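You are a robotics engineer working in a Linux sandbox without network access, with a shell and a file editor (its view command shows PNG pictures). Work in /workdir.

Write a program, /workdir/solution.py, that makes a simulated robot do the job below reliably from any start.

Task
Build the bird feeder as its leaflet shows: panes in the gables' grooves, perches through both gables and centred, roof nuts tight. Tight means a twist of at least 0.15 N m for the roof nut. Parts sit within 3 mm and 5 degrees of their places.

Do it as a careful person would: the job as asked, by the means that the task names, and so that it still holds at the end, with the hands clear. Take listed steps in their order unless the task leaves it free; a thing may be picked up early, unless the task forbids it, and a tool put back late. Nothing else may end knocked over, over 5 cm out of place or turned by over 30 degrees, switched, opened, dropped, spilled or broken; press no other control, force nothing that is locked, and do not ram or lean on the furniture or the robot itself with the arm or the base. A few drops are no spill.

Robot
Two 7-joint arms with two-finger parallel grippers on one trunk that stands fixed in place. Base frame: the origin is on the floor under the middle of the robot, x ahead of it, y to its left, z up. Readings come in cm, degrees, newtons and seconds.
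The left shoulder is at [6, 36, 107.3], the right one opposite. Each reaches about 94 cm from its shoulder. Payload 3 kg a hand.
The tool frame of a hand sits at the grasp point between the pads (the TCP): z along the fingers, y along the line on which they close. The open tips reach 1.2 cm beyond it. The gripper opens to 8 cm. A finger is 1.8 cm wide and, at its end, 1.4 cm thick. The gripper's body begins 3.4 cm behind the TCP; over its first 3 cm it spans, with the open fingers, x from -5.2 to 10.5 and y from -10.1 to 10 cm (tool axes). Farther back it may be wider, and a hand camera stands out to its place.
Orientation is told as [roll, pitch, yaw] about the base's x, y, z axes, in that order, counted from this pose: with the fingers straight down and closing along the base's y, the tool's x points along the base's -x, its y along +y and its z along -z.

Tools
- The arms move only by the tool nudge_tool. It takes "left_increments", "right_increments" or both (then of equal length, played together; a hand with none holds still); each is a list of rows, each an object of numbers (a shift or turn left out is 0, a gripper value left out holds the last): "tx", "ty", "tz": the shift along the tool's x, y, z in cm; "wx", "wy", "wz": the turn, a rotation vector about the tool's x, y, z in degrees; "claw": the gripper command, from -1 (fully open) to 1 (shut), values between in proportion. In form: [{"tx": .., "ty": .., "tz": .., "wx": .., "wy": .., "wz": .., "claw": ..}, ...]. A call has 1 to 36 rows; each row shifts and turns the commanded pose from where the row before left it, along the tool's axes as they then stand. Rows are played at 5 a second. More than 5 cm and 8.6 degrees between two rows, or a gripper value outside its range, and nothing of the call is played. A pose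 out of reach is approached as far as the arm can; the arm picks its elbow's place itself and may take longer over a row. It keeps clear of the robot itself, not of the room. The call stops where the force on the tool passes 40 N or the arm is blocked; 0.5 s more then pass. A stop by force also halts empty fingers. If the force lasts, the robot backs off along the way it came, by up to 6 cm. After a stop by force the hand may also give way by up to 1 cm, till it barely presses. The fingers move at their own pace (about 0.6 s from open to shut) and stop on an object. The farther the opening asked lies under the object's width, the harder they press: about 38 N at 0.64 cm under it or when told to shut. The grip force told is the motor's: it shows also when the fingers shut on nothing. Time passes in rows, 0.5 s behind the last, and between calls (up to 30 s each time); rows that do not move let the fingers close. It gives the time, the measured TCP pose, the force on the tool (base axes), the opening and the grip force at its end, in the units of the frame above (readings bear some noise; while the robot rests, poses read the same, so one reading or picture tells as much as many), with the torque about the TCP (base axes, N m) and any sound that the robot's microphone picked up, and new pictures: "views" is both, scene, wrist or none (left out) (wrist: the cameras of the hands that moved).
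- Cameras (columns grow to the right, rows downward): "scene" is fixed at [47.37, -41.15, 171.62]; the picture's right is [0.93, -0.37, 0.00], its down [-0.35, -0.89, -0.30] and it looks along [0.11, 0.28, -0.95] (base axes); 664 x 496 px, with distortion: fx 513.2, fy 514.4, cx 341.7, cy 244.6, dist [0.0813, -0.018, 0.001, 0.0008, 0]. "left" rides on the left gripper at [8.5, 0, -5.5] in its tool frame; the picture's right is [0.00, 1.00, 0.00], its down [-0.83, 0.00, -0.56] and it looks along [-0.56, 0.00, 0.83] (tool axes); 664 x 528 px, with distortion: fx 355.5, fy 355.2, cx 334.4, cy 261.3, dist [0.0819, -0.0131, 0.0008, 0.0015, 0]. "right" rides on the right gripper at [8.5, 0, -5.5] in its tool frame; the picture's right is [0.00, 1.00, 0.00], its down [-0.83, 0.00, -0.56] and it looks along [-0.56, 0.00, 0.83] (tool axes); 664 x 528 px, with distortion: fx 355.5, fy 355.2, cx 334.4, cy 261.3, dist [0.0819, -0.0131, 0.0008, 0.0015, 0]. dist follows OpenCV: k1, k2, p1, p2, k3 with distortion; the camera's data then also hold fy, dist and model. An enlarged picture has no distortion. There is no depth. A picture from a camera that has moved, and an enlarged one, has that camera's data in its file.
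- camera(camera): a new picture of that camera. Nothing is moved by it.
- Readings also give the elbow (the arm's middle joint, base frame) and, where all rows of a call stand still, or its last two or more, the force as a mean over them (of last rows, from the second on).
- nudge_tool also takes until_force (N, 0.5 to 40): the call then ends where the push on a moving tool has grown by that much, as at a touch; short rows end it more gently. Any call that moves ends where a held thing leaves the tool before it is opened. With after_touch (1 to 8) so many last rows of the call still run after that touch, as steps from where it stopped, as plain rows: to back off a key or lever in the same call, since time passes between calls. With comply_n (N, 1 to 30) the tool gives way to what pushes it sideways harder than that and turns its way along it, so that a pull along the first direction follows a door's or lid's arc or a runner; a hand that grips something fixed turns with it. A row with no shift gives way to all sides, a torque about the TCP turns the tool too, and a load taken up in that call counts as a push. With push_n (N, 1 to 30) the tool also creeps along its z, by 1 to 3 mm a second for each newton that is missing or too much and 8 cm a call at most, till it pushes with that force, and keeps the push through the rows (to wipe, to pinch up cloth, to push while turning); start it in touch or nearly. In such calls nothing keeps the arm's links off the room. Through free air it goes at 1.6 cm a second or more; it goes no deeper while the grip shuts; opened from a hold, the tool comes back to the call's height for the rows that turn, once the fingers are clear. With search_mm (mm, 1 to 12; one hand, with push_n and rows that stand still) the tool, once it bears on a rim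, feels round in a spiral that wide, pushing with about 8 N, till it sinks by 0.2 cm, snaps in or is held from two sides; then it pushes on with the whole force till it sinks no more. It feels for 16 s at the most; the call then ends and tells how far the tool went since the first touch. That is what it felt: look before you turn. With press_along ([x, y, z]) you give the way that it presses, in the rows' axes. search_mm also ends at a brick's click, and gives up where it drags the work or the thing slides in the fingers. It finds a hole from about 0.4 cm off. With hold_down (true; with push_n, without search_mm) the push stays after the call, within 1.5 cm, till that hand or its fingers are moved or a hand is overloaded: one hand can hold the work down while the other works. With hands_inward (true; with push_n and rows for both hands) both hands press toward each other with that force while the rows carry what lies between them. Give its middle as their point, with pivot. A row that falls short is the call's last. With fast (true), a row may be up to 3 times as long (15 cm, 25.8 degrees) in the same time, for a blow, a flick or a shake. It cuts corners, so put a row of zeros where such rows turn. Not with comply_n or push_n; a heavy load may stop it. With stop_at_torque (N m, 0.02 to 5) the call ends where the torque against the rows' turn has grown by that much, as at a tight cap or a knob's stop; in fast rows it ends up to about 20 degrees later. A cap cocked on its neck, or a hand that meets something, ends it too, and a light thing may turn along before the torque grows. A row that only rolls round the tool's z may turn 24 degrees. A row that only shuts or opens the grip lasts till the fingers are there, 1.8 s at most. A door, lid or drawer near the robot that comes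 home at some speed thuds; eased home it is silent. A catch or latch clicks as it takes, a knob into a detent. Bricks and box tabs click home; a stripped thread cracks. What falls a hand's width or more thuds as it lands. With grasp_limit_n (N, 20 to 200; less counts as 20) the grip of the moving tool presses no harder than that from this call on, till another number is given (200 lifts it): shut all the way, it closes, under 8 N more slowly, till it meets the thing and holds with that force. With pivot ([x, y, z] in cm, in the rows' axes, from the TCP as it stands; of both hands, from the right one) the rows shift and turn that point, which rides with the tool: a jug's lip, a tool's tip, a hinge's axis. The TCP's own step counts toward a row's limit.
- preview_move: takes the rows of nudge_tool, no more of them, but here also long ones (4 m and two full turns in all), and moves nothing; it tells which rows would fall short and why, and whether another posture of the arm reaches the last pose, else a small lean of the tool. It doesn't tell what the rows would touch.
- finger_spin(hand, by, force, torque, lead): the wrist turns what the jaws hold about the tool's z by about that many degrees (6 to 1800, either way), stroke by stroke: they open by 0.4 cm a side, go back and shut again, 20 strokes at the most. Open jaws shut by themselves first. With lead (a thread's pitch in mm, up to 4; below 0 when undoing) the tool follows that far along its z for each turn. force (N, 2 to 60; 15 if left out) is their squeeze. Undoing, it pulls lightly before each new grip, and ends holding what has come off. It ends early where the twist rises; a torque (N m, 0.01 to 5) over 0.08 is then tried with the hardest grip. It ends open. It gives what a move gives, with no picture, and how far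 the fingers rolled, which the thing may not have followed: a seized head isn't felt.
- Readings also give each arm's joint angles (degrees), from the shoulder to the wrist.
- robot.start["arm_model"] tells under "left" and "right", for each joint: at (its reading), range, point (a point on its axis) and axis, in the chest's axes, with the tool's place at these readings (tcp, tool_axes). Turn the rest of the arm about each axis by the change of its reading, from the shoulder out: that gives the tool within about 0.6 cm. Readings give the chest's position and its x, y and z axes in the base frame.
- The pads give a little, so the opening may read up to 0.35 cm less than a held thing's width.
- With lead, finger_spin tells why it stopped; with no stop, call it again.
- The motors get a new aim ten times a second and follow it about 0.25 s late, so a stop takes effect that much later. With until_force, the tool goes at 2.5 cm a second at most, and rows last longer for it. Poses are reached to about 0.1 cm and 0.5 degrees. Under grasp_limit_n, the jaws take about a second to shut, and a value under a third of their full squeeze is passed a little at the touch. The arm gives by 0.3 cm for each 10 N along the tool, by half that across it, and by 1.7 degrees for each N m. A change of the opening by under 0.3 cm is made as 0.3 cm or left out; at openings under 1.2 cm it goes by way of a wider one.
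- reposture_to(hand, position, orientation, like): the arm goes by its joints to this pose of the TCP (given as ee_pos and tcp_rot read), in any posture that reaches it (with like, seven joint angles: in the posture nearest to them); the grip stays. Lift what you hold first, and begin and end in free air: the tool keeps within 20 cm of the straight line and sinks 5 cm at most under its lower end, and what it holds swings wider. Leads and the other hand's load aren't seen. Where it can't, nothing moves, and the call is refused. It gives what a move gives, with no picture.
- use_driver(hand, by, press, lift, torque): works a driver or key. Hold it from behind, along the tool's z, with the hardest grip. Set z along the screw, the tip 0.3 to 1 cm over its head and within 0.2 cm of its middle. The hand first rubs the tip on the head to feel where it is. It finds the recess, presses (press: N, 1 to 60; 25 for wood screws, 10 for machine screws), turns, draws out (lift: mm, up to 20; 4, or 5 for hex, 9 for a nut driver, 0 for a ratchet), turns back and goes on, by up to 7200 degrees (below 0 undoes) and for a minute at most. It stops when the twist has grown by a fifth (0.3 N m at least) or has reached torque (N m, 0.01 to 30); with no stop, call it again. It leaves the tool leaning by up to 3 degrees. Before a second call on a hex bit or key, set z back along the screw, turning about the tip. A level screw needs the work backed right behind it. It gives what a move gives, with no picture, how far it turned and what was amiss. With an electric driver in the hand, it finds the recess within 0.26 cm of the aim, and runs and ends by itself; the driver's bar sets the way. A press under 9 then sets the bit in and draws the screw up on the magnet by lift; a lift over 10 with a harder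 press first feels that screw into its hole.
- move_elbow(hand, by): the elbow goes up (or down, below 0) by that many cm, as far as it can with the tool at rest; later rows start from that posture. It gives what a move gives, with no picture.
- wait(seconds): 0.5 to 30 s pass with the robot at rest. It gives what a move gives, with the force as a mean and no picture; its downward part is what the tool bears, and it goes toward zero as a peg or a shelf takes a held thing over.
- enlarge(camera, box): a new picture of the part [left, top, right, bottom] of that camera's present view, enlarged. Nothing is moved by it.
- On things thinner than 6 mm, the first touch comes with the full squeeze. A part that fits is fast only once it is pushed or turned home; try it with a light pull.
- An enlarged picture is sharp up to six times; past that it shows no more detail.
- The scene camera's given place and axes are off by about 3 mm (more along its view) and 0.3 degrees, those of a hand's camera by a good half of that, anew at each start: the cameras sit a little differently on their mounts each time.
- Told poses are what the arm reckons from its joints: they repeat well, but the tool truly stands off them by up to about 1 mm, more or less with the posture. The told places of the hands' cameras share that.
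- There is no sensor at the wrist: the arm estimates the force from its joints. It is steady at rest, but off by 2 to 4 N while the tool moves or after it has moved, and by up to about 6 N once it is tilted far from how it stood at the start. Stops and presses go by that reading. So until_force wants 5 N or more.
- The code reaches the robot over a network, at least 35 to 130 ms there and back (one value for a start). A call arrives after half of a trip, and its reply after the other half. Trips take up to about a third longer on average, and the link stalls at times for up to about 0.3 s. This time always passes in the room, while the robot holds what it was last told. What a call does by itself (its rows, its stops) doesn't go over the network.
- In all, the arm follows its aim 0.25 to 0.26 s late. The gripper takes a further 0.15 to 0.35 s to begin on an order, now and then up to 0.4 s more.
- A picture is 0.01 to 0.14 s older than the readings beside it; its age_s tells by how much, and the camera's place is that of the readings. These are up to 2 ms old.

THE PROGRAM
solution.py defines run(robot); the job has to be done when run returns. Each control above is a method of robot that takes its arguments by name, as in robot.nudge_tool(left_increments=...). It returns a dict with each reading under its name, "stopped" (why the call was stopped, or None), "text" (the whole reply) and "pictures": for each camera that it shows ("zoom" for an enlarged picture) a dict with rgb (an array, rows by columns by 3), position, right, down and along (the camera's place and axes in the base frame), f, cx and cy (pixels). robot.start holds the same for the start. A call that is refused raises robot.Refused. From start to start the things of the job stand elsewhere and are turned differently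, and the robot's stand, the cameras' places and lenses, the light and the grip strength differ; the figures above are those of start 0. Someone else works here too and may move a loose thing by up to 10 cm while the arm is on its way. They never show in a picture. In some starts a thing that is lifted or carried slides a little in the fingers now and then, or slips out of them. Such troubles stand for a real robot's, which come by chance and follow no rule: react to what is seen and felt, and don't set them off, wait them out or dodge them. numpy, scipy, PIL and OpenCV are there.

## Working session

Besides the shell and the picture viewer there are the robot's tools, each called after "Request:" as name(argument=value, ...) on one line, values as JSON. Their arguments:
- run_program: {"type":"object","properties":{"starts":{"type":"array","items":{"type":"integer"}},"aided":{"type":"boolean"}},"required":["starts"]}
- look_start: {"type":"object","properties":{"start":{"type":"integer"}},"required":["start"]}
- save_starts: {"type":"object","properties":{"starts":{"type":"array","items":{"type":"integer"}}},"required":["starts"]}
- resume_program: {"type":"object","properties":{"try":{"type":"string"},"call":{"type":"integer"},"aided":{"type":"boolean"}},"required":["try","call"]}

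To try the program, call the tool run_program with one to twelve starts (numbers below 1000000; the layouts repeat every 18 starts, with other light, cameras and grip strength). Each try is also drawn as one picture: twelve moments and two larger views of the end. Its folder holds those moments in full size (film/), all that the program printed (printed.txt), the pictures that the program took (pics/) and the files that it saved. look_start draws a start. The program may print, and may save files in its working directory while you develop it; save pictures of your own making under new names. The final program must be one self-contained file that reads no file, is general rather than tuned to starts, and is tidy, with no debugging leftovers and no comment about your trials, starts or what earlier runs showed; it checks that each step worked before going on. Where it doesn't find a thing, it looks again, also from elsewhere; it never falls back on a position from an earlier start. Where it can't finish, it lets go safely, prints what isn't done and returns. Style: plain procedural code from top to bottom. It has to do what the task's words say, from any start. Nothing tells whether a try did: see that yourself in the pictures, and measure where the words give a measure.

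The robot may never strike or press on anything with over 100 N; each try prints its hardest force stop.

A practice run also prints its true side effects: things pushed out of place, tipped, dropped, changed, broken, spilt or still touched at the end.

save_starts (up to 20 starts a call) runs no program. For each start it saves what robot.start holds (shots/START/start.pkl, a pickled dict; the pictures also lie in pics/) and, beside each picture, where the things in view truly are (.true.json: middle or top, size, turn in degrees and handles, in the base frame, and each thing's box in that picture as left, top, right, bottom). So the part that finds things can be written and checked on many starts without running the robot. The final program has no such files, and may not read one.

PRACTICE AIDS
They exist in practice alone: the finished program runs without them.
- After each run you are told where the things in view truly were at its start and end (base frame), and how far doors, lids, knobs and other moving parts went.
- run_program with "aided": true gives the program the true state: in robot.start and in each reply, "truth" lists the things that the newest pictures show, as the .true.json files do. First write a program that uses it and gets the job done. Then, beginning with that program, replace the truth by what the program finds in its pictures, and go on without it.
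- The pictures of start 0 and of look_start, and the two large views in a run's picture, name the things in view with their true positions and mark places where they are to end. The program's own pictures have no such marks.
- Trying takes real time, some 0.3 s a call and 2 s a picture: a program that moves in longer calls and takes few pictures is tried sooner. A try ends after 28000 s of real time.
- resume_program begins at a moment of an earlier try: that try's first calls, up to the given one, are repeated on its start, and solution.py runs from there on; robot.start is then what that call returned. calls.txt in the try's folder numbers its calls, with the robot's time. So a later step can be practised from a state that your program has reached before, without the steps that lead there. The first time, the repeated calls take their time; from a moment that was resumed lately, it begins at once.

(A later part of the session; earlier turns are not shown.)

Request:
run_program(starts=[137,138,139,140,141,143,144,145,146,147,148,149])

```text
start 137: the program ran to its end; ended at 1631 s after 765 calls; force stops 0; side effects: none; picture: runs/055_start137/film.png
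truly, at the start (base frame, cm): feeder floor middle [79.1, -21.3, 82.3], turned -112.0 degrees; gable middle [75.8, -1.1, 80.6], turned 2.0 degrees; seed fence middle [57.1, -1.6, 76.2], turned -88.0 degrees; window pane middle [65.8, -1.4, 78.1], turned -88.0 degrees; perch middle [59.7, -43.9, 75.6], turned -96.0 degrees; gable middle [81.8, -1.0, 80.6], turned 2.0 degrees; seed fence middle [61.3, -1.5, 76.2], turned -88.0 degrees; window pane middle [70.4, -1.3, 78.1], turned -88.0 degrees; perch middle [63.8, -44.4, 75.6], turned -96.0 degrees; seed ramp middle [69.0, -43.0, 75.0], turned -90.0 degrees; roof middle [80.5, -46.0, 76.6], turned -95.0 degrees; hanger bar middle [60.7, -15.5, 76.0], turned -177.0 degrees; roof nut middle [59.7, -20.0, 74.9], turned 121.0 degrees; roof nut middle [58.9, -26.0, 74.9], turned -17.0 degrees; dowel rest middle [61.7, -44.1, 74.8], turned -96.0 degrees; board rack middle [69.4, -1.3, 75.5], turned -88.0 degrees
truly, at the end (base frame, cm): feeder floor middle [63.2, -16.3, 82.3], turned 157.0 degrees; gable middle [69.5, -18.9, 80.8], turned -24.0 degrees; seed fence middle [65.0, -12.0, 76.4], turned 157.0 degrees; window pane middle [62.2, -18.7, 81.9], turned 157.0 degrees; perch middle [60.7, -22.1, 77.7], turned -24.0 degrees; gable middle [57.0, -13.6, 80.8], turned 157.0 degrees; seed fence middle [61.4, -20.5, 76.4], turned 156.0 degrees; window pane middle [64.3, -13.9, 81.9], turned 157.0 degrees; perch middle [65.9, -10.4, 77.7], turned -23.0 degrees; seed ramp middle [63.3, -16.3, 77.0], turned -23.0 degrees; roof middle [63.2, -16.2, 86.1], turned -23.0 degrees; hanger bar middle [63.2, -16.3, 90.8], turned 157.0 degrees; roof nut middle [67.3, -18.0, 90.5], turned -24.0 degrees; roof nut middle [59.2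, -14.5, 90.5], turned 8.0 degrees; apricot jam jar middle [63.5, -63.0, 77.3], turned -86.0 degrees; dowel rest middle [61.7, -44.1, 74.8], turned -96.0 degrees
[1296s c577]   tight .------.----D9 39.6
[1521s c720]   tight .------D5 39.6
[1565s c742]   tight T-D6 39.6
cpu 218 end [1631s c765]

start 138: the program ran to its end; ended at 1838 s after 869 calls; force stops 0; side effects: none; picture: runs/055_start138/film.png
truly, at the start (base frame, cm): feeder floor middle [72.2, -15.9, 82.3], turned -9.0 degrees; gable middle [73.9, 2.3, 80.6], turned -3.0 degrees; seed fence middle [55.2, 3.3, 76.2], turned -93.0 degrees; window pane middle [63.9, 2.9, 78.1], turned -93.0 degrees; perch middle [54.7, -47.6, 75.6], turned -92.0 degrees; gable middle [79.9, 2.0, 80.6], turned -3.0 degrees; seed fence middle [59.4, 3.1, 76.2], turned -93.0 degrees; window pane middle [68.5, 2.6, 78.1], turned -93.0 degrees; perch middle [58.9, -47.8, 75.6], turned -92.0 degrees; seed ramp middle [64.6, -40.5, 75.0], turned -82.0 degrees; roof middle [76.5, -44.5, 76.6], turned -91.0 degrees; hanger bar middle [58.3, -21.8, 76.0], turned -69.0 degrees; roof nut middle [73.8, -26.0, 74.9], turned 59.0 degrees; roof nut middle [56.1, -32.3, 74.9], turned 178.0 degrees; board rack middle [67.6, 2.7, 75.5], turned -93.0 degrees; dowel rest middle [56.8, -47.7, 74.8], turned -92.0 degrees
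truly, at the end (base frame, cm): feeder floor middle [58.8, -14.4, 82.3], turned -27.0 degrees; gable middle [64.9, -17.5, 80.8], turned -27.0 degrees; seed fence middle [60.9, -10.3, 76.4], turned 153.0 degrees; window pane middle [57.7, -16.8, 81.9], turned 153.0 degrees; perch middle [61.9, -8.8, 77.7], turned -27.0 degrees; gable middle [52.8, -11.3, 80.8], turned 153.0 degrees; seed fence middle [56.8, -18.6, 76.4], turned 153.0 degrees; window pane middle [60.1, -12.2, 81.9], turned 153.0 degrees; perch middle [55.9, -20.1, 77.7], turned -27.0 degrees; seed ramp middle [58.9, -14.5, 77.0], turned -27.0 degrees; roof middle [58.8, -14.4, 86.1], turned -27.0 degrees; hanger bar middle [58.8, -14.4, 90.8], turned -27.0 degrees; roof nut middle [54.9, -12.4, 90.5], turned -6.0 degrees; roof nut middle [62.7, -16.5, 90.5], turned 95.0 degrees; apricot jam jar middle [58.5, -63.0, 77.3], turned -86.0 degrees; dowel rest middle [56.8, -47.7, 74.8], turned -92.0 degrees
[1064s c417]   ! shut 0.0 (1.9500000000000002, 2.45)
the nut is not in the hand; trying again
[1095s c430] FIND nut 1 [ 56.04 -32.35] -> (array([ 61.85, -24.12]), 110)
[1129s c434]   ! touch [61.81, -24.5, 77.56] F [-0.3, 1.5, 1.2] M [0.03, 0.03, 0.18] [array([-0.89, -0.05, -1.56])]
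the hand met something on its way to the nut; trying again
the nut had to be set up first; trying again
[1436s c624]   tight .------T-T-T-T- 31.8
[1695s c792]   tight .------T-.-----D8 31.8
[1769s c846]   tight T-T-T-.-----D16 31.8
cpu 283 end [1838s c869]

start 139: the program ran to its end; ended at 1932 s after 840 calls; force stops 0; side effects: none; picture: runs/055_start139/film.png
truly, at the start (base frame, cm): feeder floor middle [70.6, -8.7, 82.3], turned -96.0 degrees; gable middle [71.1, 14.3, 80.6], turned 1.0 degrees; seed fence middle [52.4, 13.9, 76.2], turned -89.0 degrees; window pane middle [61.1, 14.1, 78.1], turned -89.0 degrees; perch middle [53.6, -25.7, 75.6], turned -92.0 degrees; gable middle [77.1, 14.4, 80.6], turned 1.0 degrees; seed fence middle [56.6, 14.0, 76.2], turned -89.0 degrees; window pane middle [65.7, 14.2, 78.1], turned -89.0 degrees; perch middle [57.8, -25.9, 75.6], turned -92.0 degrees; seed ramp middle [63.5, -30.1, 75.0], turned -88.0 degrees; roof middle [75.4, -33.2, 76.6], turned -88.0 degrees; hanger bar middle [58.3, -3.2, 76.0], turned -68.0 degrees; roof nut middle [82.8, -11.4, 74.9], turned 65.0 degrees; roof nut middle [56.4, -12.2, 74.9], turned 157.0 degrees; board rack middle [64.7, 14.2, 75.5], turned -89.0 degrees; dowel rest middle [55.7, -25.8, 74.8], turned -92.0 degrees
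truly, at the end (base frame, cm): feeder floor middle [58.1, -5.4, 82.3], turned -19.0 degrees; gable middle [64.5, -7.6, 80.8], turned -20.0 degrees; seed fence middle [56.6, -9.7, 76.4], turned 161.0 degrees; window pane middle [57.2, -7.9, 81.9], turned 161.0 degrees; perch middle [60.2, 0.7, 77.7], turned 161.0 degrees; gable middle [51.7, -3.2, 80.8], turned 160.0 degrees; seed fence middle [59.6, -1.1, 76.4], turned 161.0 degrees; window pane middle [59.0, -3.0, 81.9], turned 161.0 degrees; perch middle [55.9, -11.4, 77.7], turned 161.0 degrees; seed ramp middle [58.2, -5.4, 77.0], turned -20.0 degrees; roof middle [58.1, -5.4, 86.1], turned -19.0 degrees; hanger bar middle [58.1, -5.4, 90.8], turned -19.0 degrees; roof nut middle [54.0, -4.0, 90.5], turned 99.0 degrees; roof nut middle [62.3, -6.9, 90.5], turned 112.0 degrees; apricot jam jar middle [58.5, -53.0, 77.3], turned -86.0 degrees; strawberry jam jar middle [58.5, -61.7, 77.3], turned -96.0 degrees
[8s c5] FIND nut 2 None -> None
[519s c190] FIND bar [ 64.05 -22.98] -> (array([ 64.14, -22.93]), 90)
[603s c220] FIND nut 2 [ 80.71 -16.98] -> (array([ 80.82, -16.83]), 112)
[956s c351] FIND nut 2 [ 80.73 -16.95] -> (array([ 80.84, -16.84]), 31)
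[993s c361]   ! stopped in row 7 (right hand): the held thing left the tool; t  ([53.37, -33.96, 92.05], 0.0, 'perch 2')
[1030s c374] FIND perch 2 [ 53.64 -25.68] -> (array([ 53.68, -28.39]), 88)
[1328s c489] FIND nut 2 [ 80.72 -16.96] -> (array([ 80.85, -16.8 ]), -149)
[1559s c622]   tight .------D9 38.7
[1794s c764]   tight .------D4 38.7
[1866s c818]   tight T-T-T-T-T- 38.7
cpu 345 end [1932s c840]

start 140: the program ran to its end; ended at 1284 s after 391 calls; force stops 0; side effects: none; picture: runs/055_start140/film.png
truly, at the start (base frame, cm): feeder floor middle [72.5, -17.1, 82.3], turned 175.0 degrees; gable middle [72.5, 4.7, 80.6], turned 11.0 degrees; seed fence middle [54.2, 1.0, 76.2], turned -79.0 degrees; window pane middle [62.7, 2.7, 78.1], turned -79.0 degrees; perch middle [53.6, -46.8, 75.6], turned -83.0 degrees; gable middle [78.4, 5.8, 80.6], turned 11.0 degrees; seed fence middle [58.3, 1.8, 76.2], turned -79.0 degrees; window pane middle [67.2, 3.6, 78.1], turned -79.0 degrees; perch middle [57.8, -46.3, 75.6], turned -83.0 degrees; seed ramp middle [64.0, -43.0, 75.0], turned -90.0 degrees; roof middle [74.9, -48.2, 76.6], turned -89.0 degrees; hanger bar middle [55.8, -18.6, 76.0], turned -13.0 degrees; roof nut middle [59.6, -13.1, 74.9], turned 100.0 degrees; roof nut middle [71.1, -30.5, 74.9], turned -61.0 degrees; dowel rest middle [55.7, -46.5, 74.8], turned -83.0 degrees; apricot jam jar middle [58.5, -63.0, 77.3], turned -86.0 degrees
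truly, at the end (base frame, cm): feeder floor middle [57.8, -24.0, 82.3], turned -175.0 degrees; gable middle [72.5, 4.7, 80.6], turned 11.0 degrees; seed fence middle [54.2, 1.0, 76.2], turned -79.0 degrees; window pane middle [62.7, 2.7, 78.1], turned -79.0 degrees; perch middle [53.6, -46.8, 75.6], turned -83.0 degrees; gable middle [78.4, 5.8, 80.6], turned 11.0 degrees; seed fence middle [58.3, 1.8, 76.2], turned -79.0 degrees; window pane middle [67.2, 3.6, 78.1], turned -79.0 degrees; perch middle [57.8, -46.3, 75.6], turned -83.0 degrees; seed ramp middle [57.9, -24.0, 77.0], turned 5.0 degrees; roof middle [74.9, -48.2, 76.6], turned -89.0 degrees; hanger bar middle [79.0, -31.1, 76.0], turned 45.0 degrees; roof nut middle [63.0, -45.2, 74.9], turned 58.0 degrees; roof nut middle [71.1, -30.5, 74.9], turned -61.0 degrees; apricot jam jar middle [58.5, -63.0, 77.3], turned -86.0 degrees; dowel rest middle [55.7, -46.5, 74.8], turned -83.0 degrees
[247s c94]   ! stopped in row 5 (right hand): the held thing left the tool; t ['heard: thud'] ([59.69, -16.21, 92.64], 0.0, 'ramp')
the ramp is not in the hand; trying again
[306s c112] FIND ramp [ 63.99 -42.98] -> (array([ 58.14, -16.03]), 0)
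[381s c129] ! dragged True ramp [  0. -11.   0.]
the ramp had to be drawn out first; trying again
[422s c142] FIND floor [ 58.14 -16.04] -> (array([ 57.86, -23.97]), 5)
[454s c148] FIND ramp [ 58.14 -27.03] -> None
[465s c150] FIND ramp [ 58.14 -27.03] -> None
[501s c162] FIND ramp [ 58.14 -27.03] -> None
the ramp is not to be found; trying again
[540s c173] FIND ramp [ 58.14 -27.03] -> None
[551s c175] FIND ramp [ 58.14 -27.03] -> None
[589s c188] FIND ramp [ 58.14 -27.03] -> None
the ramp is not to be found; trying again
[627s c199] FIND ramp [ 58.14 -27.03] -> None
[639s c201] FIND ramp [ 58.14 -27.03] -> None
[652s c206] FIND ramp [ 58.14 -27.03] -> None
the ramp is not to be found; trying again
[686s c217] FIND ramp [ 58.14 -27.03] -> None
[698s c219] FIND ramp [ 58.14 -27.03] -> None
[737s c232] FIND ramp [ 58.14 -27.03] -> None
the ramp is not to be found; trying again
[799s c249] FIND ramp [ 58.14 -27.03] -> None
[810s c251] FIND ramp [ 58.14 -27.03] -> None
[825s c257] FIND ramp [ 58.14 -27.03] -> None
the ramp is not to be found; trying again
[861s c268] FIND ramp [ 58.14 -27.03] -> None
[887s c276] FIND ramp [ 58.14 -27.03] -> None
[925s c288] FIND ramp [ 58.14 -27.03] -> None
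the ramp is not to be found; trying again
[964s c299] FIND ramp [ 58.14 -27.03] -> None
[974s c301] FIND ramp [ 58.14 -27.03] -> None
[1012s c314] FIND ramp [ 58.14 -27.03] -> None
the ramp is not to be found; trying again
[1052s c325] FIND ramp [ 58.14 -27.03] -> None
[1063s c327] FIND ramp [ 58.14 -27.03] -> None
[1099s c339] FIND ramp [ 58.14 -27.03] -> None
the ramp is not to be found; trying again
[1138s c350] FIND ramp [ 58.14 -27.03] -> None
[1152s c353] FIND ramp [ 58.14 -27.03] -> None
[1189s c365] FIND ramp [ 58.14 -27.03] -> None
the ramp is not to be found; trying again
[1227s c376] FIND ramp [ 58.14 -27.03] -> None
[1239s c378] FIND ramp [ 58.14 -27.03] -> None
[1274s c390] FIND ramp [ 58.14 -27.03] -> None
Not done: ramp, fence 1, fence 2, gable 1, gable 2, pane 1, pane 2, perch 1, perch 2, roof, bar, nut 1, nut 2
cpu 478 end [1284s c391]

start 141: the program ran to its end; ended at 1661 s after 775 calls; force stops 0; side effects: none; picture: runs/055_start141/film.png
truly, at the start (base frame, cm): feeder floor middle [73.7, -12.8, 82.3], turned 165.0 degrees; gable middle [71.3, 10.5, 80.6], turned 4.0 degrees; seed fence middle [52.7, 9.2, 76.2], turned -86.0 degrees; window pane middle [61.3, 9.8, 78.1], turned -86.0 degrees; perch middle [51.9, -30.0, 75.6], turned -91.0 degrees; gable middle [77.3, 10.9, 80.6], turned 4.0 degrees; seed fence middle [56.8, 9.5, 76.2], turned -86.0 degrees; window pane middle [65.9, 10.1, 78.1], turned -86.0 degrees; perch middle [56.1, -30.1, 75.6], turned -91.0 degrees; seed ramp middle [62.8, -30.8, 75.0], turned -87.0 degrees; roof middle [75.6, -33.7, 76.6], turned -85.0 degrees; hanger bar middle [52.9, -5.0, 76.0], turned -78.0 degrees; roof nut middle [63.6, -1.4, 74.9], turned -150.0 degrees;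 roof nut middle [58.4, -0.7, 74.9], turned 166.0 degrees; dowel rest middle [54.0, -30.0, 74.8], turned -91.0 degrees; board rack middle [65.0, 10.1, 75.5], turned -86.0 degrees
truly, at the end (base frame, cm): feeder floor middle [58.5, -7.3, 82.3], turned 143.0 degrees; gable middle [63.9, -11.3, 80.8], turned -37.0 degrees; seed fence middle [55.8, -11.0, 76.4], turned 143.0 degrees; window pane middle [56.9, -9.4, 81.9], turned 144.0 degrees; perch middle [62.4, -2.2, 77.7], turned -36.0 degrees; gable middle [53.0, -3.2, 80.8], turned 143.0 degrees; seed fence middle [61.2, -3.6, 76.4], turned 143.0 degrees; window pane middle [60.0, -5.2, 81.9], turned 144.0 degrees; perch middle [54.7, -12.4, 77.7], turned 144.0 degrees; seed ramp middle [58.5, -7.3, 77.0], turned -37.0 degrees; roof middle [58.5, -7.3, 86.1], turned -36.0 degrees; hanger bar middle [58.5, -7.2, 90.8], turned -36.0 degrees; roof nut middle [62.0, -9.9, 90.5], turned 62.0 degrees; roof nut middle [54.9, -4.6, 90.5], turned 101.0 degrees; apricot jam jar middle [58.5, -53.0, 77.3], turned -86.0 degrees; strawberry jam jar middle [58.5, -61.7, 77.3], turned -96.0 degrees
[1334s c592]   tight .------.----D17 39.9
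[1552s c729]   tight .-----D6 40.0
[1595s c753]   tight T-D10 40.0
cpu 239 end [1660s c775]

start 143: the program ran to its end; ended at 2109 s after 1001 calls; force stops 0; side effects: none; picture: runs/055_start143/film.png
truly, at the start (base frame, cm): feeder floor middle [72.4, -19.8, 82.3], turned -1.0 degrees; gable middle [77.6, 7.9, 80.6], turned 2.0 degrees; seed fence middle [58.9, 7.1, 76.2], turned -88.0 degrees; window pane middle [67.6, 7.5, 78.1], turned -88.0 degrees; perch middle [56.8, -39.5, 75.6], turned -83.0 degrees; gable middle [83.6, 8.1, 80.6], turned 2.0 degrees; seed fence middle [63.1, 7.3, 76.2], turned -88.0 degrees; window pane middle [72.2, 7.6, 78.1], turned -88.0 degrees; perch middle [61.0, -39.0, 75.6], turned -83.0 degrees; seed ramp middle [67.7, -36.6, 75.0], turned -91.0 degrees; roof middle [81.1, -38.0, 76.6], turned -90.0 degrees; hanger bar middle [68.9, -5.3, 76.0], turned 15.0 degrees; roof nut middle [86.9, -24.0, 74.9], turned -179.0 degrees; roof nut middle [54.3, 5.7, 74.9], turned 1.0 degrees; dowel rest middle [58.9, -39.2, 74.8], turned -83.0 degrees; board rack middle [71.3, 7.6, 75.5], turned -88.0 degrees
truly, at the end (base frame, cm): feeder floor middle [63.4, -9.1, 82.3], turned -15.0 degrees; gable middle [69.9, -10.9, 80.8], turned -15.0 degrees; seed fence middle [64.6, -4.7, 76.4], turned 165.0 degrees; window pane middle [62.7, -11.7, 81.9], turned 165.0 degrees; perch middle [65.2, -3.0, 77.7], turned -15.0 degrees; gable middle [56.8, -7.3, 80.8], turned 165.0 degrees; seed fence middle [62.2, -13.6, 76.4], turned 165.0 degrees; window pane middle [64.1, -6.7, 81.9], turned 165.0 degrees; perch middle [61.8, -15.4, 77.7], turned -15.0 degrees; seed ramp middle [63.4, -9.2, 77.0], turned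 -15.0 degrees; roof middle [63.4, -9.2, 86.1], turned -15.0 degrees; hanger bar middle [63.4, -9.1, 90.8], turned 165.0 degrees; roof nut middle [67.6, -10.3, 90.5], turned 101.0 degrees; roof nut middle [59.1, -8.0, 90.5], turned -90.0 degrees; apricot jam jar middle [63.5, -58.0, 77.3], turned -86.0 degrees; strawberry jam jar middle [63.5, -66.7, 77.3], turned -96.0 degrees
; trying again
[651s c234]   ! off goal left [ 60.   8. 114.] [ 0. 12.  0.] 0.0 by [0.72 0.2 ] joints [24. 16.  2. 86.  5. 89. 25.] pred [ 63. -26.  25.]
[663s c239]   ! off goal left [69.8  -5.89 86.41] [ 0. -0.  0.] -90.0 by [0.73 0.34] joints [ 25.  54.  12.  67. -12.  61. -51.] pred [ 68. -33. -57.]
the left hand did not get to its goal; trying again
[669s c240]   ! off goal left [ 60.   8. 114.] [ 0. 12.  0.] 0.0 by [0.7  0.36] joints [23. 17.  3. 86.  4. 89. 26.] pred [ 63. -26.  25.]
[681s c245]   ! off goal left [69.8  -5.92 86.41] [ 0. -0.  0.] -90.0 by [0.73 0.47] joints [ 26.  54.  11.  67. -10.  60. -53.] pred [ 68. -33. -57.]
the left hand did not get to its goal; trying again
[700s c251]   ! off goal left [69.8  -5.88 86.4 ] [ 0. -0.  0.] -90.0 by [0.72 0.24] joints [ 25.  54.  12.  66. -11.  61. -52.] pred [ 68. -33. -57.]
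the left hand did not get to its goal; trying again
[705s c252]   ! off goal left [ 60.   8. 114.] [ 0. 12.  0.] 0.0 by [0.65 0.33] joints [23. 16.  3. 86.  5. 89. 25.] pred [ 63. -26.  25.]
[718s c257]   ! off goal left [69.83 -5.9  86.4 ] [ 0. -0.  0.] -90.0 by [0.72 0.39] joints [ 26.  54.  11.  67. -11.  60. -52.] pred [ 68. -33. -57.]
the left hand did not get to its goal; trying again
[723s c258]   ! off goal left [ 60.   8. 114.] [ 0. 12.  0.] 0.0 by [0.68 0.1 ] joints [24. 16.  2. 86.  5. 89. 25.] pred [ 63. -26.  25.]
[736s c263]   ! off goal left [69.86 -5.88 86.4 ] [ 0. -0.  0.] -90.0 by [0.72 0.3 ] joints [ 25.  54.  12.  67. -11.  60. -52.] pred [ 68. -33. -57.]
the left hand did not get to its goal; trying again
[753s c269]   ! off goal left [69.82 -5.89 86.4 ] [ 0. -0.  0.] -90.0 by [0.66 0.48] joints [ 26.  54.  11.  66. -10.  61. -52.] pred [ 68. -33. -57.]
the left hand did not get to its goal; trying again
[759s c270]   ! off goal left [ 60.   8. 114.] [ 0. 12.  0.] 0.0 by [0.85 0.51] joints [24. 16.  2. 86.  5. 88. 25.] pred [ 63. -26.  25.]
[771s c275]   ! off goal left [69.84 -5.89 86.4 ] [ 0. -0.  0.] -90.0 by [0.64 0.19] joints [ 25.  54.  12.  67. -12.  60. -52.] pred [ 68. -33. -57.]
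the left hand did not get to its goal; trying again
[790s c281]   ! off goal left [69.83 -5.91 86.41] [ 0. -0.  0.] -90.0 by [0.64 0.38] joints [ 26.  54.  11.  67. -10.  60. -52.] pred [ 68. -33. -57.]
the left hand did not get to its goal; trying again
[1671s c708]   tight .------T-T-T-T- 30.7
[1963s c920]   tight .------.------T-.----S-T-T-T- 30.7
[2037s c978]   tight T-T-T-T-.---D11 30.7
cpu 319 end [2109s c1001]

start 144: the program ran to its end; ended at 1559 s after 561 calls; force stops 0; side effects: none; picture: runs/055_start144/film.png
truly, at the start (base frame, cm): feeder floor middle [70.9, -15.2, 82.3], turned -81.0 degrees; gable middle [71.0, 6.6, 80.6], turned -10.0 degrees; seed fence middle [52.5, 9.7, 76.2], turned -100.0 degrees; window pane middle [61.1, 8.2, 78.1], turned -100.0 degrees; perch middle [54.4, -39.7, 75.6], turned -90.0 degrees; gable middle [76.9, 5.6, 80.6], turned -10.0 degrees; seed fence middle [56.7, 9.0, 76.2], turned -100.0 degrees; window pane middle [65.6, 7.5, 78.1], turned -100.0 degrees; perch middle [58.6, -39.7, 75.6], turned -90.0 degrees; seed ramp middle [64.4, -38.2, 75.0], turned -80.0 degrees; roof middle [76.4, -40.2, 76.6], turned -91.0 degrees; hanger bar middle [60.9, -18.6, 76.0], turned -85.0 degrees; roof nut middle [51.1, -21.2, 74.9], turned 27.0 degrees; roof nut middle [56.5, -25.8, 74.9], turned 74.0 degrees; dowel rest middle [56.5, -39.7, 74.8], turned -90.0 degrees; board rack middle [64.7, 7.6, 75.5], turned -100.0 degrees
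truly, at the end (base frame, cm): feeder floor middle [57.6, -12.2, 82.3], turned 10.0 degrees; gable middle [71.0, 6.6, 80.6], turned -10.0 degrees; seed fence middle [52.5, 9.7, 76.2], turned -100.0 degrees; window pane middle [61.1, 8.2, 78.1], turned -100.0 degrees; perch middle [54.4, -39.7, 75.6], turned -90.0 degrees; gable middle [76.9, 5.6, 80.6], turned -10.0 degrees; seed fence middle [56.7, 9.0, 76.2], turned -100.0 degrees; window pane middle [65.6, 7.5, 78.1], turned -100.0 degrees; perch middle [58.6, -39.7, 75.6], turned -90.0 degrees; seed ramp middle [78.2, -17.1, 75.0], turned 91.0 degrees; roof middle [76.4, -40.2, 76.6], turned -91.0 degrees; hanger bar middle [76.1, -26.8, 76.0], turned 180.0 degrees; roof nut middle [51.1, -21.2, 74.9], turned 27.0 degrees; roof nut middle [56.5, -25.8, 74.9], turned 74.0 degrees; apricot jam jar middle [58.5, -58.0, 77.3], turned -86.0 degrees; strawberry jam jar middle [58.5, -66.7, 77.3], turned -96.0 degrees
the ramp and the feeder are not where they should be; trying again
[301s c111] FIND floor [ 58.01 -12.12] -> None
[340s c121] FIND floor [ 58.01 -12.12] -> None
the ramp and the feeder are not where they should be; trying again
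[423s c145] FIND floor [ 57.9  -12.08] -> None
[464s c155] FIND floor [ 57.9  -12.08] -> None
the ramp and the feeder are not where they should be; trying again
[546s c178] FIND floor [ 57.88 -12.1 ] -> None
[584s c188] FIND floor [ 57.88 -12.1 ] -> None
the ramp and the feeder are not where they should be; trying again
[666s c211] FIND floor [ 57.9  -12.11] -> None
[736s c229] FIND floor [ 57.9  -12.11] -> None
the ramp and the feeder are not where they should be; trying again
[819s c253] FIND floor [ 57.89 -12.08] -> None
[860s c264] FIND floor [ 57.89 -12.08] -> None
the ramp and the feeder are not where they should be; trying again
[940s c287] FIND floor [ 57.9 -12.1] -> None
[980s c297] FIND floor [ 57.9 -12.1] -> None
the ramp and the feeder are not where they should be; trying again
[1062s c320] FIND floor [ 57.89 -12.09] -> None
[1074s c322] FIND floor [ 57.89 -12.09] -> None
the ramp does not go in; trying again
the ramp does not go in; trying again
the ramp does not go in; trying again
the ramp does not go in; trying again
Not done: ramp, fence 1, fence 2, gable 1, gable 2, pane 1, pane 2, perch 1, perch 2, roof, bar, nut 1, nut 2
cpu 348 end [1559s c561]

start 145: the program ran to its end; ended at 1652 s after 758 calls; force stops 0; side effects: none; picture: runs/055_start145/film.png
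truly, at the start (base frame, cm): feeder floor middle [68.6, -11.9, 82.3], turned 175.0 degrees; gable middle [72.0, 7.4, 80.6], turned -13.0 degrees; seed fence middle [53.7, 11.6, 76.2], turned -103.0 degrees; window pane middle [62.2, 9.7, 78.1], turned -103.0 degrees; perch middle [54.4, -39.1, 75.6], turned -92.0 degrees; gable middle [77.8, 6.1, 80.6], turned -13.0 degrees; seed fence middle [57.8, 10.7, 76.2], turned -103.0 degrees; window pane middle [66.7, 8.6, 78.1], turned -103.0 degrees; perch middle [58.6, -39.3, 75.6], turned -92.0 degrees; seed ramp middle [63.9, -35.1, 75.0], turned -90.0 degrees; roof middle [75.4, -36.7, 76.6], turned -87.0 degrees; hanger bar middle [53.7, -11.2, 76.0], turned -109.0 degrees; roof nut middle [76.7, -21.2, 74.9], turned 7.0 degrees; roof nut middle [49.9, -39.2, 74.9], turned -13.0 degrees; dowel rest middle [56.5, -39.2, 74.8], turned -92.0 degrees; board rack middle [65.8, 8.8, 75.5], turned -103.0 degrees
truly, at the end (base frame, cm): feeder floor middle [58.1, -13.3, 82.3], turned 162.0 degrees; gable middle [64.6, -15.4, 80.8], turned -18.0 degrees; seed fence middle [56.7, -17.7, 76.4], turned 163.0 degrees; window pane middle [57.3, -15.8, 81.9], turned 163.0 degrees; perch middle [56.2, -19.4, 77.7], turned 162.0 degrees; gable middle [51.6, -11.3, 80.8], turned 162.0 degrees; seed fence middle [59.5, -8.9, 76.4], turned 162.0 degrees; window pane middle [59.0, -10.9, 81.9], turned 163.0 degrees; perch middle [60.2, -7.3, 77.7], turned -18.0 degrees; seed ramp middle [58.1, -13.3, 77.0], turned -18.0 degrees; roof middle [58.2, -13.3, 86.1], turned -17.0 degrees; hanger bar middle [58.2, -13.3, 90.8], turned -17.0 degrees; roof nut middle [62.3, -14.6, 90.5], turned -120.0 degrees; roof nut middle [53.9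, -12.0, 90.5], turned 1.0 degrees; apricot jam jar middle [58.5, -58.0, 77.3], turned -86.0 degrees; strawberry jam jar middle [58.5, -66.7, 77.3], turned -96.0 degrees
[271s c94] FIND roof [ 75.32 -36.81] -> (array([ 77.69, -44.29]), 95)
[1260s c544]   tight .------D4 37.7
[1491s c690]   tight T-.---D4 37.7
[1536s c716]   tight .---D5 37.7
the perch is 2 mm and 0 degrees off its place; trying again
cpu 241 end [1652s c758]

start 146: the program ran to its end; ended at 1770 s after 793 calls; force stops 0; side effects: none; picture: runs/055_start146/film.png
truly, at the start (base frame, cm): feeder floor middle [73.6, -9.1, 82.3], turned -98.0 degrees; gable middle [74.3, 10.6, 80.6], turned -14.0 degrees; seed fence middle [56.1, 15.1, 76.2], turned -104.0 degrees; window pane middle [64.6, 13.0, 78.1], turned -104.0 degrees; perch middle [52.8, -33.7, 75.6], turned -78.0 degrees; gable middle [80.1, 9.1, 80.6], turned -14.0 degrees; seed fence middle [60.2, 14.1, 76.2], turned -104.0 degrees; window pane middle [69.0, 11.9, 78.1], turned -104.0 degrees; perch middle [56.9, -32.8, 75.6], turned -78.0 degrees; seed ramp middle [63.4, -29.8, 75.0], turned 94.0 degrees; roof middle [76.2, -35.4, 76.6], turned -86.0 degrees; hanger bar middle [56.4, -14.4, 76.0], turned -20.0 degrees; roof nut middle [58.2, -4.0, 74.9], turned 22.0 degrees; roof nut middle [50.5, -3.4, 74.9], turned 54.0 degrees; board rack middle [68.1, 12.1, 75.5], turned -104.0 degrees; dowel rest middle [54.8, -33.2, 74.8], turned -78.0 degrees
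truly, at the end (base frame, cm): feeder floor middle [61.1, -9.9, 82.3], turned 162.0 degrees; gable middle [67.6, -11.9, 80.8], turned -18.0 degrees; seed fence middle [59.8, -14.3, 76.4], turned 162.0 degrees; window pane middle [60.4, -12.3, 81.9], turned 162.0 degrees; gable middle [54.7, -7.8, 80.8], turned 162.0 degrees; seed fence middle [62.5, -5.5, 76.4], turned 162.0 degrees; window pane middle [62.0, -7.3, 81.9], turned 163.0 degrees; perch middle [59.2, -16.0, 77.7], turned -18.0 degrees; seed ramp middle [61.2, -9.9, 77.0], turned 163.0 degrees; roof middle [61.1, -9.8, 86.1], turned -17.0 degrees; hanger bar middle [61.1, -9.9, 90.8], turned -17.0 degrees; roof nut middle [65.3, -11.2, 90.5], turned -85.0 degrees; roof nut middle [57.0, -8.5, 90.5], turned 1.0 degrees; apricot jam jar middle [58.5, -53.0, 77.3], turned -86.0 degrees; strawberry jam jar middle [58.5, -61.7, 77.3], turned -96.0 degrees; jam lid middle [55.0, -69.0, 74.7], turned -50.0 degrees
the nut is not where it was; trying again
[341s c116] FIND nut 2 [50.66 -3.48] -> (array([54.26,  1.04]), 0)
[1416s c598]   tight .------T-.--D4 36.8
[1649s c740]   tight .-----D4 36.8
[1701s c770]   tight T-.-D7 36.8
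cpu 255 end [1770s c793]

start 147: the program ran to its end; ended at 1764 s after 822 calls; force stops 0; side effects: none; picture: runs/055_start147/film.png
truly, at the start (base frame, cm): feeder floor middle [69.8, -17.2, 82.3], turned -102.0 degrees; gable middle [71.5, 5.9, 80.6], turned 7.0 degrees; seed fence middle [53.0, 3.5, 76.2], turned -83.0 degrees; window pane middle [61.6, 4.6, 78.1], turned -83.0 degrees; perch middle [53.1, -37.1, 75.6], turned -97.0 degrees; gable middle [77.5, 6.6, 80.6], turned 7.0 degrees; seed fence middle [57.1, 4.0, 76.2], turned -83.0 degrees; window pane middle [66.2, 5.2, 78.1], turned -83.0 degrees; perch middle [57.3, -37.6, 75.6], turned -97.0 degrees; seed ramp middle [63.1, -35.4, 75.0], turned -85.0 degrees; roof middle [75.7, -39.5, 76.6], turned -94.0 degrees; hanger bar middle [55.4, -18.5, 76.0], turned -149.0 degrees; roof nut middle [82.1, -15.8, 74.9], turned 50.0 degrees; roof nut middle [57.1, -10.0, 74.9], turned -70.0 degrees; dowel rest middle [55.2, -37.3, 74.8], turned -97.0 degrees; board rack middle [65.2, 5.1, 75.5], turned -83.0 degrees
truly, at the end (base frame, cm): feeder floor middle [57.9, -13.6, 82.3], turned 159.0 degrees; gable middle [64.3, -15.9, 80.8], turned -21.0 degrees; seed fence middle [56.3, -17.8, 76.4], turned 159.0 degrees; window pane middle [57.0, -15.9, 81.9], turned 159.0 degrees; perch middle [60.3, -7.5, 77.7], turned -21.0 degrees; gable middle [51.6, -11.1, 80.8], turned 159.0 degrees; seed fence middle [59.6, -9.2, 76.4], turned 159.0 degrees; window pane middle [58.9, -11.1, 81.9], turned 160.0 degrees; perch middle [55.7, -19.5, 77.7], turned 160.0 degrees; seed ramp middle [58.0, -13.5, 77.0], turned -21.0 degrees; roof middle [58.0, -13.5, 86.1], turned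 -20.0 degrees; hanger bar middle [58.0, -13.5, 90.8], turned 160.0 degrees; roof nut middle [53.8, -12.0, 90.5], turned 57.0 degrees; roof nut middle [62.1, -15.1, 90.5], turned -176.0 degrees; apricot jam jar middle [58.5, -58.0, 77.3], turned -86.0 degrees; strawberry jam jar middle [58.5, -66.7, 77.3], turned -96.0 degrees
[81s c25]   ! shut 0.0 (1.2500000000000002, 3.08)
the nut is not in the hand; trying again
[126s c41] FIND nut 2 [ 57.15 -10.15] -> (array([ 53. , -14.9]), -170)
[1356s c571]   tight .-----D11 24.6
[1623s c745]   tight .------.------T-.-D8 24.9
[1699s c800]   tight T-T-T-T-T- 24.9
cpu 259 end [1764s c822]

start 148: the program ran to its end; ended at 1878 s after 884 calls; force stops 0; side effects: none; picture: runs/055_start148/film.png
truly, at the start (base frame, cm): feeder floor middle [77.3, -13.2, 82.3], turned -140.0 degrees; gable middle [78.5, 7.2, 80.6], turned -4.0 degrees; seed fence middle [59.8, 8.4, 76.2], turned -94.0 degrees; window pane middle [68.5, 7.9, 78.1], turned -94.0 degrees; perch middle [57.6, -33.7, 75.6], turned -91.0 degrees; gable middle [84.5, 6.9, 80.6], turned -4.0 degrees; seed fence middle [64.0, 8.1, 76.2], turned -94.0 degrees; window pane middle [73.1, 7.6, 78.1], turned -94.0 degrees; perch middle [61.8, -33.9, 75.6], turned -91.0 degrees; seed ramp middle [67.7, -34.2, 75.0], turned -90.0 degrees; roof middle [80.9, -37.7, 76.6], turned -89.0 degrees; hanger bar middle [56.9, -13.4, 76.0], turned -88.0 degrees; roof nut middle [61.6, -7.7, 74.9], turned 1.0 degrees; roof nut middle [61.5, -14.9, 74.9], turned -47.0 degrees; dowel rest middle [59.7, -33.8, 74.8], turned -91.0 degrees; board rack middle [72.2, 7.6, 75.5], turned -94.0 degrees
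truly, at the end (base frame, cm): feeder floor middle [63.1, -9.0, 82.3], turned 161.0 degrees; gable middle [69.5, -11.2, 80.8], turned -20.0 degrees; seed fence middle [61.6, -13.3, 76.4], turned 161.0 degrees; window pane middle [62.2, -11.5, 81.9], turned 161.0 degrees; gable middle [56.7, -6.8, 80.8], turned 161.0 degrees; seed fence middle [64.6, -4.6, 76.4], turned 161.0 degrees; window pane middle [64.0, -6.5, 81.9], turned 161.0 degrees; perch middle [61.0, -15.1, 77.7], turned 161.0 degrees; seed ramp middle [63.1, -9.1, 77.0], turned -20.0 degrees; roof middle [63.1, -9.0, 86.1], turned -19.0 degrees; hanger bar middle [63.1, -9.0, 90.8], turned 161.0 degrees; roof nut middle [58.9, -7.6, 90.5], turned 78.0 degrees; roof nut middle [67.2, -10.5, 90.5], turned 43.0 degrees; apricot jam jar middle [63.5, -58.0, 77.3], turned -86.0 degrees; strawberry jam jar middle [63.5, -66.7, 77.3], turned -96.0 degrees; jam lid middle [60.0, -74.0, 74.7], turned -50.0 degrees
[884s c341]   ! stopped in row 7 (right hand): the held thing left the tool; t  ([57.49, -25.49, 78.97], 0.0, 'perch 2')
the perch is not in the hand; trying again
[921s c355] FIND perch 2 [ 57.38 -33.75] -> (array([ 57.39, -33.56]), 90)
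the bar is not in the hand; trying again
[1184s c459] FIND bar [ 64.16 -48.04] -> (array([ 64.09, -47.98]), 49)
[1472s c632]   tight .------.----D13 25.8
[1737s c807]   tight .------T-T-T-T- 25.8
[1811s c861]   tight T-T-T-T-T- 25.8
cpu 269 end [1878s c884]

start 149: the program ran to its end; ended at 1768 s after 782 calls; force stops 0; side effects: none; picture: runs/055_start149/film.png
truly, at the start (base frame, cm): feeder floor middle [66.8, -11.3, 82.3], turned 61.0 degrees; gable middle [75.7, 10.5, 80.6], turned -5.0 degrees; seed fence middle [57.0, 12.2, 76.2], turned -95.0 degrees; window pane middle [65.7, 11.4, 78.1], turned -95.0 degrees; perch middle [53.8, -33.0, 75.6], turned -90.0 degrees; gable middle [81.6, 9.9, 80.6], turned -5.0 degrees; seed fence middle [61.2, 11.8, 76.2], turned -95.0 degrees; window pane middle [70.3, 10.9, 78.1], turned -95.0 degrees; perch middle [58.0, -33.0, 75.6], turned -90.0 degrees; seed ramp middle [62.6, -36.1, 75.0], turned -91.0 degrees; roof middle [75.4, -34.7, 76.6], turned -86.0 degrees; hanger bar middle [51.1, -13.7, 76.0], turned -85.0 degrees; roof nut middle [49.5, -29.1, 74.9], turned -10.0 degrees; roof nut middle [80.2, -12.0, 74.9], turned -81.0 degrees; dowel rest middle [55.9, -33.0, 74.8], turned -90.0 degrees; apricot jam jar middle [58.5, -53.0, 77.3], turned -86.0 degrees
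truly, at the end (base frame, cm): feeder floor middle [62.8, -9.4, 82.3], turned -32.0 degrees; gable middle [68.6, -12.9, 80.8], turned -32.0 degrees; seed fence middle [60.4, -13.3, 76.4], turned 149.0 degrees; window pane middle [61.4, -11.6, 81.9], turned 149.0 degrees; perch middle [59.5, -14.9, 77.7], turned 149.0 degrees; gable middle [57.0, -5.9, 80.8], turned 148.0 degrees; seed fence middle [65.2, -5.5, 76.4], turned 148.0 degrees; window pane middle [64.2, -7.2, 81.9], turned 149.0 degrees; perch middle [66.2, -3.9, 77.7], turned -31.0 degrees; seed ramp middle [62.9, -9.4, 77.0], turned -32.0 degrees; roof middle [62.8, -9.4, 86.1], turned -31.0 degrees; hanger bar middle [62.8, -9.4, 90.8], turned -31.0 degrees; roof nut middle [66.6, -11.7, 90.5], turned -67.0 degrees; roof nut middle [59.1, -7.1, 90.5], turned -87.0 degrees; apricot jam jar middle [58.5, -53.0, 77.3], turned -86.0 degrees; strawberry jam jar middle [58.5, -61.7, 77.3], turned -96.0 degrees
the nut is not where it was; trying again
[1146s c433] FIND nut 1 [ 76.95 -20.9 ] -> (array([ 78.09, -29.38]), 31)
[1382s c567]   tight .------D10 36.8
[1654s c737]   tight .------T-T-T-TD8 36.8
[1698s c760]   tight T-D8 36.8
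cpu 249 end [1768s c782]
```

```bash
cd /workdir && sed -n 20,75p runs/055_start144/log.txt | cut -c1-300
```

```text
[7s c5]   other ways bar 24 6.6s
[7s c5] take bar right cost 2.5 grip [0.  0.  2.4] lean/yaw [ 0. -0.  0.] 5.0 stretch/q7 [49.7 12.1]
[43s c8]   fit1 bar q1.00 d[0.13 0.12 0.02] [0.   0.   0.09] sway 0.31/0.02
[55s c14]   took bar gap 2.65 39.1
[69s c19]   fit2 bar q1.00 d[-0.06 -0.03  0.01] [-0.    0.01 -0.12] sway 0.24/0.05
[69s c19]   put [ 76. -27.  74.] [0. 0. 0.]
[69s c19] take floor right cost 0.6 grip [ 4.4  0.  14.3] lean/yaw [-0.  0.  0.] 9.0 stretch/q7 [58.9  4.8]
[75s c21]   fit3 floor q1.00 d[0.17 0.04 0.02] [-0.    0.04 -0.06] sway 0.31/0.12
[88s c28]   took floor gap 0.57 38.8
[98s c33]   fit4 floor q0.99 d[0.13 0.06 0.01] [-0.02 -0.01  0.6 ] sway 0.29/0.06
[98s c33]   put [ 58. -12.  74.] [0. 0. 0.]
[98s c33] == calibrate_both
[131s c47]   fit5 floor q0.94 d[-0.08  0.12 -0.02] [ 0.11  0.02 -0.08] sway 0.04/0.06
[131s c47] mount left [-0.    0.15 -0.31] [0.04 0.02 0.03]
[158s c56]   fit6 floor q0.97 d[-0.   -0.04  0.01] [-0.04 -0.03 -0.27] sway 0.06/0.33
[158s c56] mount right [ 0.12 -0.3   0.22] [-0.12 -0.1   0.29]
[158s c56] == ramp
[172s c59]   elbow left [-16.  24.  52.  85. -12.  90.  36.] [25. 17.  1. 85.  5. 90. 25.]
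[180s c62]   elbow right [-126.   -8.  123.  101.    6.   87.   -4.] [ -4.   4.   5. 101.  -0.  87.   0.]
[180s c63] take ramp right cost 3.8 grip [-1.45  0.    1.65] lean/yaw [-0.  0.  0.] -80.0 stretch/q7 [50.4 79.6]
[191s c66]   fit7 ramp q1.00 d[ 0.01  0.04 -0.06] [ 0.   0.  -0.1] sway 0.02/0.00
[202s c72]   took ramp gap 3.33 38.8
[212s c76]   fit8 ramp q0.38 d[ 0.17  0.02 -0.01] [-0.01  1.71  0.42] | floor q0.62 d[ 0.04 -0.01 -0.02] [ 0.03 -0.01  0.19] sway 0.01/0.01 0.09/0.04
[212s c76]   fit9 ramp q0.46 d[ 0.97  0.02 -0.01] [0.18 1.51 1.12] | floor q0.66 d[ 0.03  0.02 -0.03] [ 0.03 -0.02  0.18] sway 0.01/0.00 0.11/0.03
[219s c81]   fit10 ramp q0.51 d[ 0.2   0.01 -0.01] [ 0.05 -0.47  0.24] | floor q0.66 d[ 0.05 -0.    0.01] [ 0.01 -0.02  0.  ] sway 0.00/0.01 0.05/0.02
[219s c81]   fit11 ramp q0.56 d[0.58 0.02 0.  ] [ 0.2  -0.44  0.33] | floor q0.68 d[-0.1   0.   -0.01] [ 0.02  0.   -0.07] sway 0.00/0.00 0.07/0.06
[226s c86]   fit12 ramp q0.54 d[ 0.54  0.   -0.  ] [-0.03 -0.09 -0.11] | floor q0.78 d[ 0.01  0.   -0.01] [ 0.01 -0.01  0.08] sway 0.00/0.00 0.01/0.01
[226s c86]   fit13 ramp q0.39 d[ 0.72 -0.02  0.09] [-0.03  1.49  0.51] | floor q0.80 d[-0.08  0.02 -0.02] [ 0.01 -0.01  0.03] sway 0.00/0.00 0.05/0.05
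[250s c94]   slid: left 5.27 F [0.8, 0.5, 2.1] off [ 0.08  0.08 12.07] q [ 17.  19.   8. 122.  -4.  39.  25.] pred 23
[254s c98]   fit14 ramp q0.22 d[ 0.14 -0.04 -0.01] [ 0.03 -0.76  0.17] | floor q0.85 d[-0.14  0.01  0.  ] [0.   0.01 0.21] sway 0.01/0.01 0.06/0.09
[254s c98]   fit15 ramp q0.35 d[-0.02  0.09 -0.67] [ 1.55 24.5   0.17] | floor q0.70 d[-0.13 -0.    0.03] [-0.01  0.02  0.21] sway 0.02/0.01 0.07/0.09
the ramp and the feeder are not where they should be; trying again
[270s c103]   cand floor [(0.85, array([ 58., -12.])), (0.94, array([ 57., -11.])), (0.89, array([ 56., -12.])), (0.94, array([ 59., -11.]))]
[270s c103]   best016 floor share 0.49 [ 57.94 -12.12  82.2 ] z [ 0. -0.  1.] y [-0.02  1.    0.  ] low -0.05 others [0.48 0.49 0.49 0.49 0.49 0.49 0.48 0.39 0.33 0.33 0.26 0.26 0.23]
[301s c111]   best017 floor share 0.50 [ 57.92 -11.97  82.5 ] z [-0. -0.  1.] y [-0.02  1.    0.  ] low 0.26 others [0.5 0.5 0.5]
[301s c111]   best018 floor share 0.50 [ 57.96 -12.06  82.32] z [-0. -0.  1.] y [-0.02  1.    0.  ] low 0.07 others [0.5 0.  0. ]
[301s c111] FIND floor [ 58.01 -12.12] -> None
[313s c113]   cand floor [(0.79, array([ 53., -10.])), (0.79, array([ 55., -10.])), (0.79, array([54., -9.])), (0.71, array([ 56., -11.]))]
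[313s c113]   best019 floor share 0.44 [ 57.89 -12.02  82.1 ] z [-0.    0.02  1.  ] y [-0.01  1.   -0.02] low -0.28 others [0.38 0.36 0.32 0.27 0.34 0.3  0.27 0.18 0.17 0.12 0.13 0.09 0.09]
[340s c121]   best020 floor share 0.50 [ 57.95 -12.04  82.15] z [-0. -0.  1.] y [-0.02  1.    0.  ] low -0.10 others [0.51 0.5  0.5 ]
[340s c121]   best021 floor share 0.51 [ 57.96 -12.05  82.17] z [-0. -0.  1.] y [ 0.02 -1.   -0.  ] low -0.08 others [0.51 0.   0.  ]
[340s c121] FIND floor [ 58.01 -12.12] -> None
[372s c131]   fit22 ramp q0.21 d[ 0.56 -0.03 -0.03] [-0.02  0.06  0.1 ] | floor q0.89 d[-0.03  0.02  0.  ] [ 0.03 -0.01 -0.01] sway 0.01/0.01 0.09/0.04
[372s c131]   fit23 ramp q0.38 d[ 0.31 -0.03 -1.44] [ 0.91 21.09 -0.9 ] | floor q0.72 d[-0.04  0.01 -0.  ] [ 0.04 -0.01 -0.  ] sway 0.00/0.00 0.09/0.04
the ramp and the feeder are not where they should be; trying again
[386s c134]   elbow left [ 56.  20. -38.  84.  16.  92.  18.] [25. 17.  0. 85.  5. 90. 25.]
[390s c137]   cand floor [(0.8, array([ 58., -12.])), (0.94, array([ 57., -11.])), (0.86, array([ 56., -12.])), (0.93, array([ 59., -11.]))]
[390s c137]   best024 floor share 0.48 [ 57.81 -12.32  82.84] z [ 0. -0.  1.] y [-0.01  1.    0.  ] low 0.59 others [0.48 0.48 0.48 0.48 0.48 0.48 0.48 0.38 0.4  0.3  0.25 0.25 0.24]
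[423s c145]   best025 floor share 0.51 [ 57.92 -11.98  82.49] z [-0. -0.  1.] y [-0.02  1.    0.  ] low 0.25 others [0.51 0.51 0.5 ]
[423s c145]   best026 floor share 0.50 [ 57.9  -11.95  82.34] z [-0. -0.  1.] y [ 0.02 -1.   -0.  ] low 0.09 others [0.5 0.  0. ]
[423s c145] FIND floor [ 57.9  -12.08] -> None
[435s c147]   cand floor [(0.63, array([ 54., -18.])), (0.69, array([ 54., -10.])), (0.65, array([ 56., -12.])), (0.7, array([ 53., -11.]))]
[435s c147]   best027 floor share 0.45 [ 58.48 -12.    82.08] z [0.06 0.02 1.  ] y [-0.01  1.   -0.02] low -0.77 others [0.45 0.4  0.4  0.33 0.34 0.25 0.21 0.28 0.13 0.22 0.24 0.11 0.11]
[464s c155]   best028 floor share 0.51 [ 57.99 -11.98  82.55] z [-0. -0.  1.] y [-0.02  1.    0.  ] low 0.30 others [0.51 0.5  0.5 ]
[464s c155]   best029 floor share 0.50 [ 57.96 -12.04  82.36] z [-0. -0.  1.] y [ 0.02 -1.   -0.  ] low 0.11 others [0.5 0.  0. ]
[464s c155] FIND floor [ 57.9  -12.08] -> None
```

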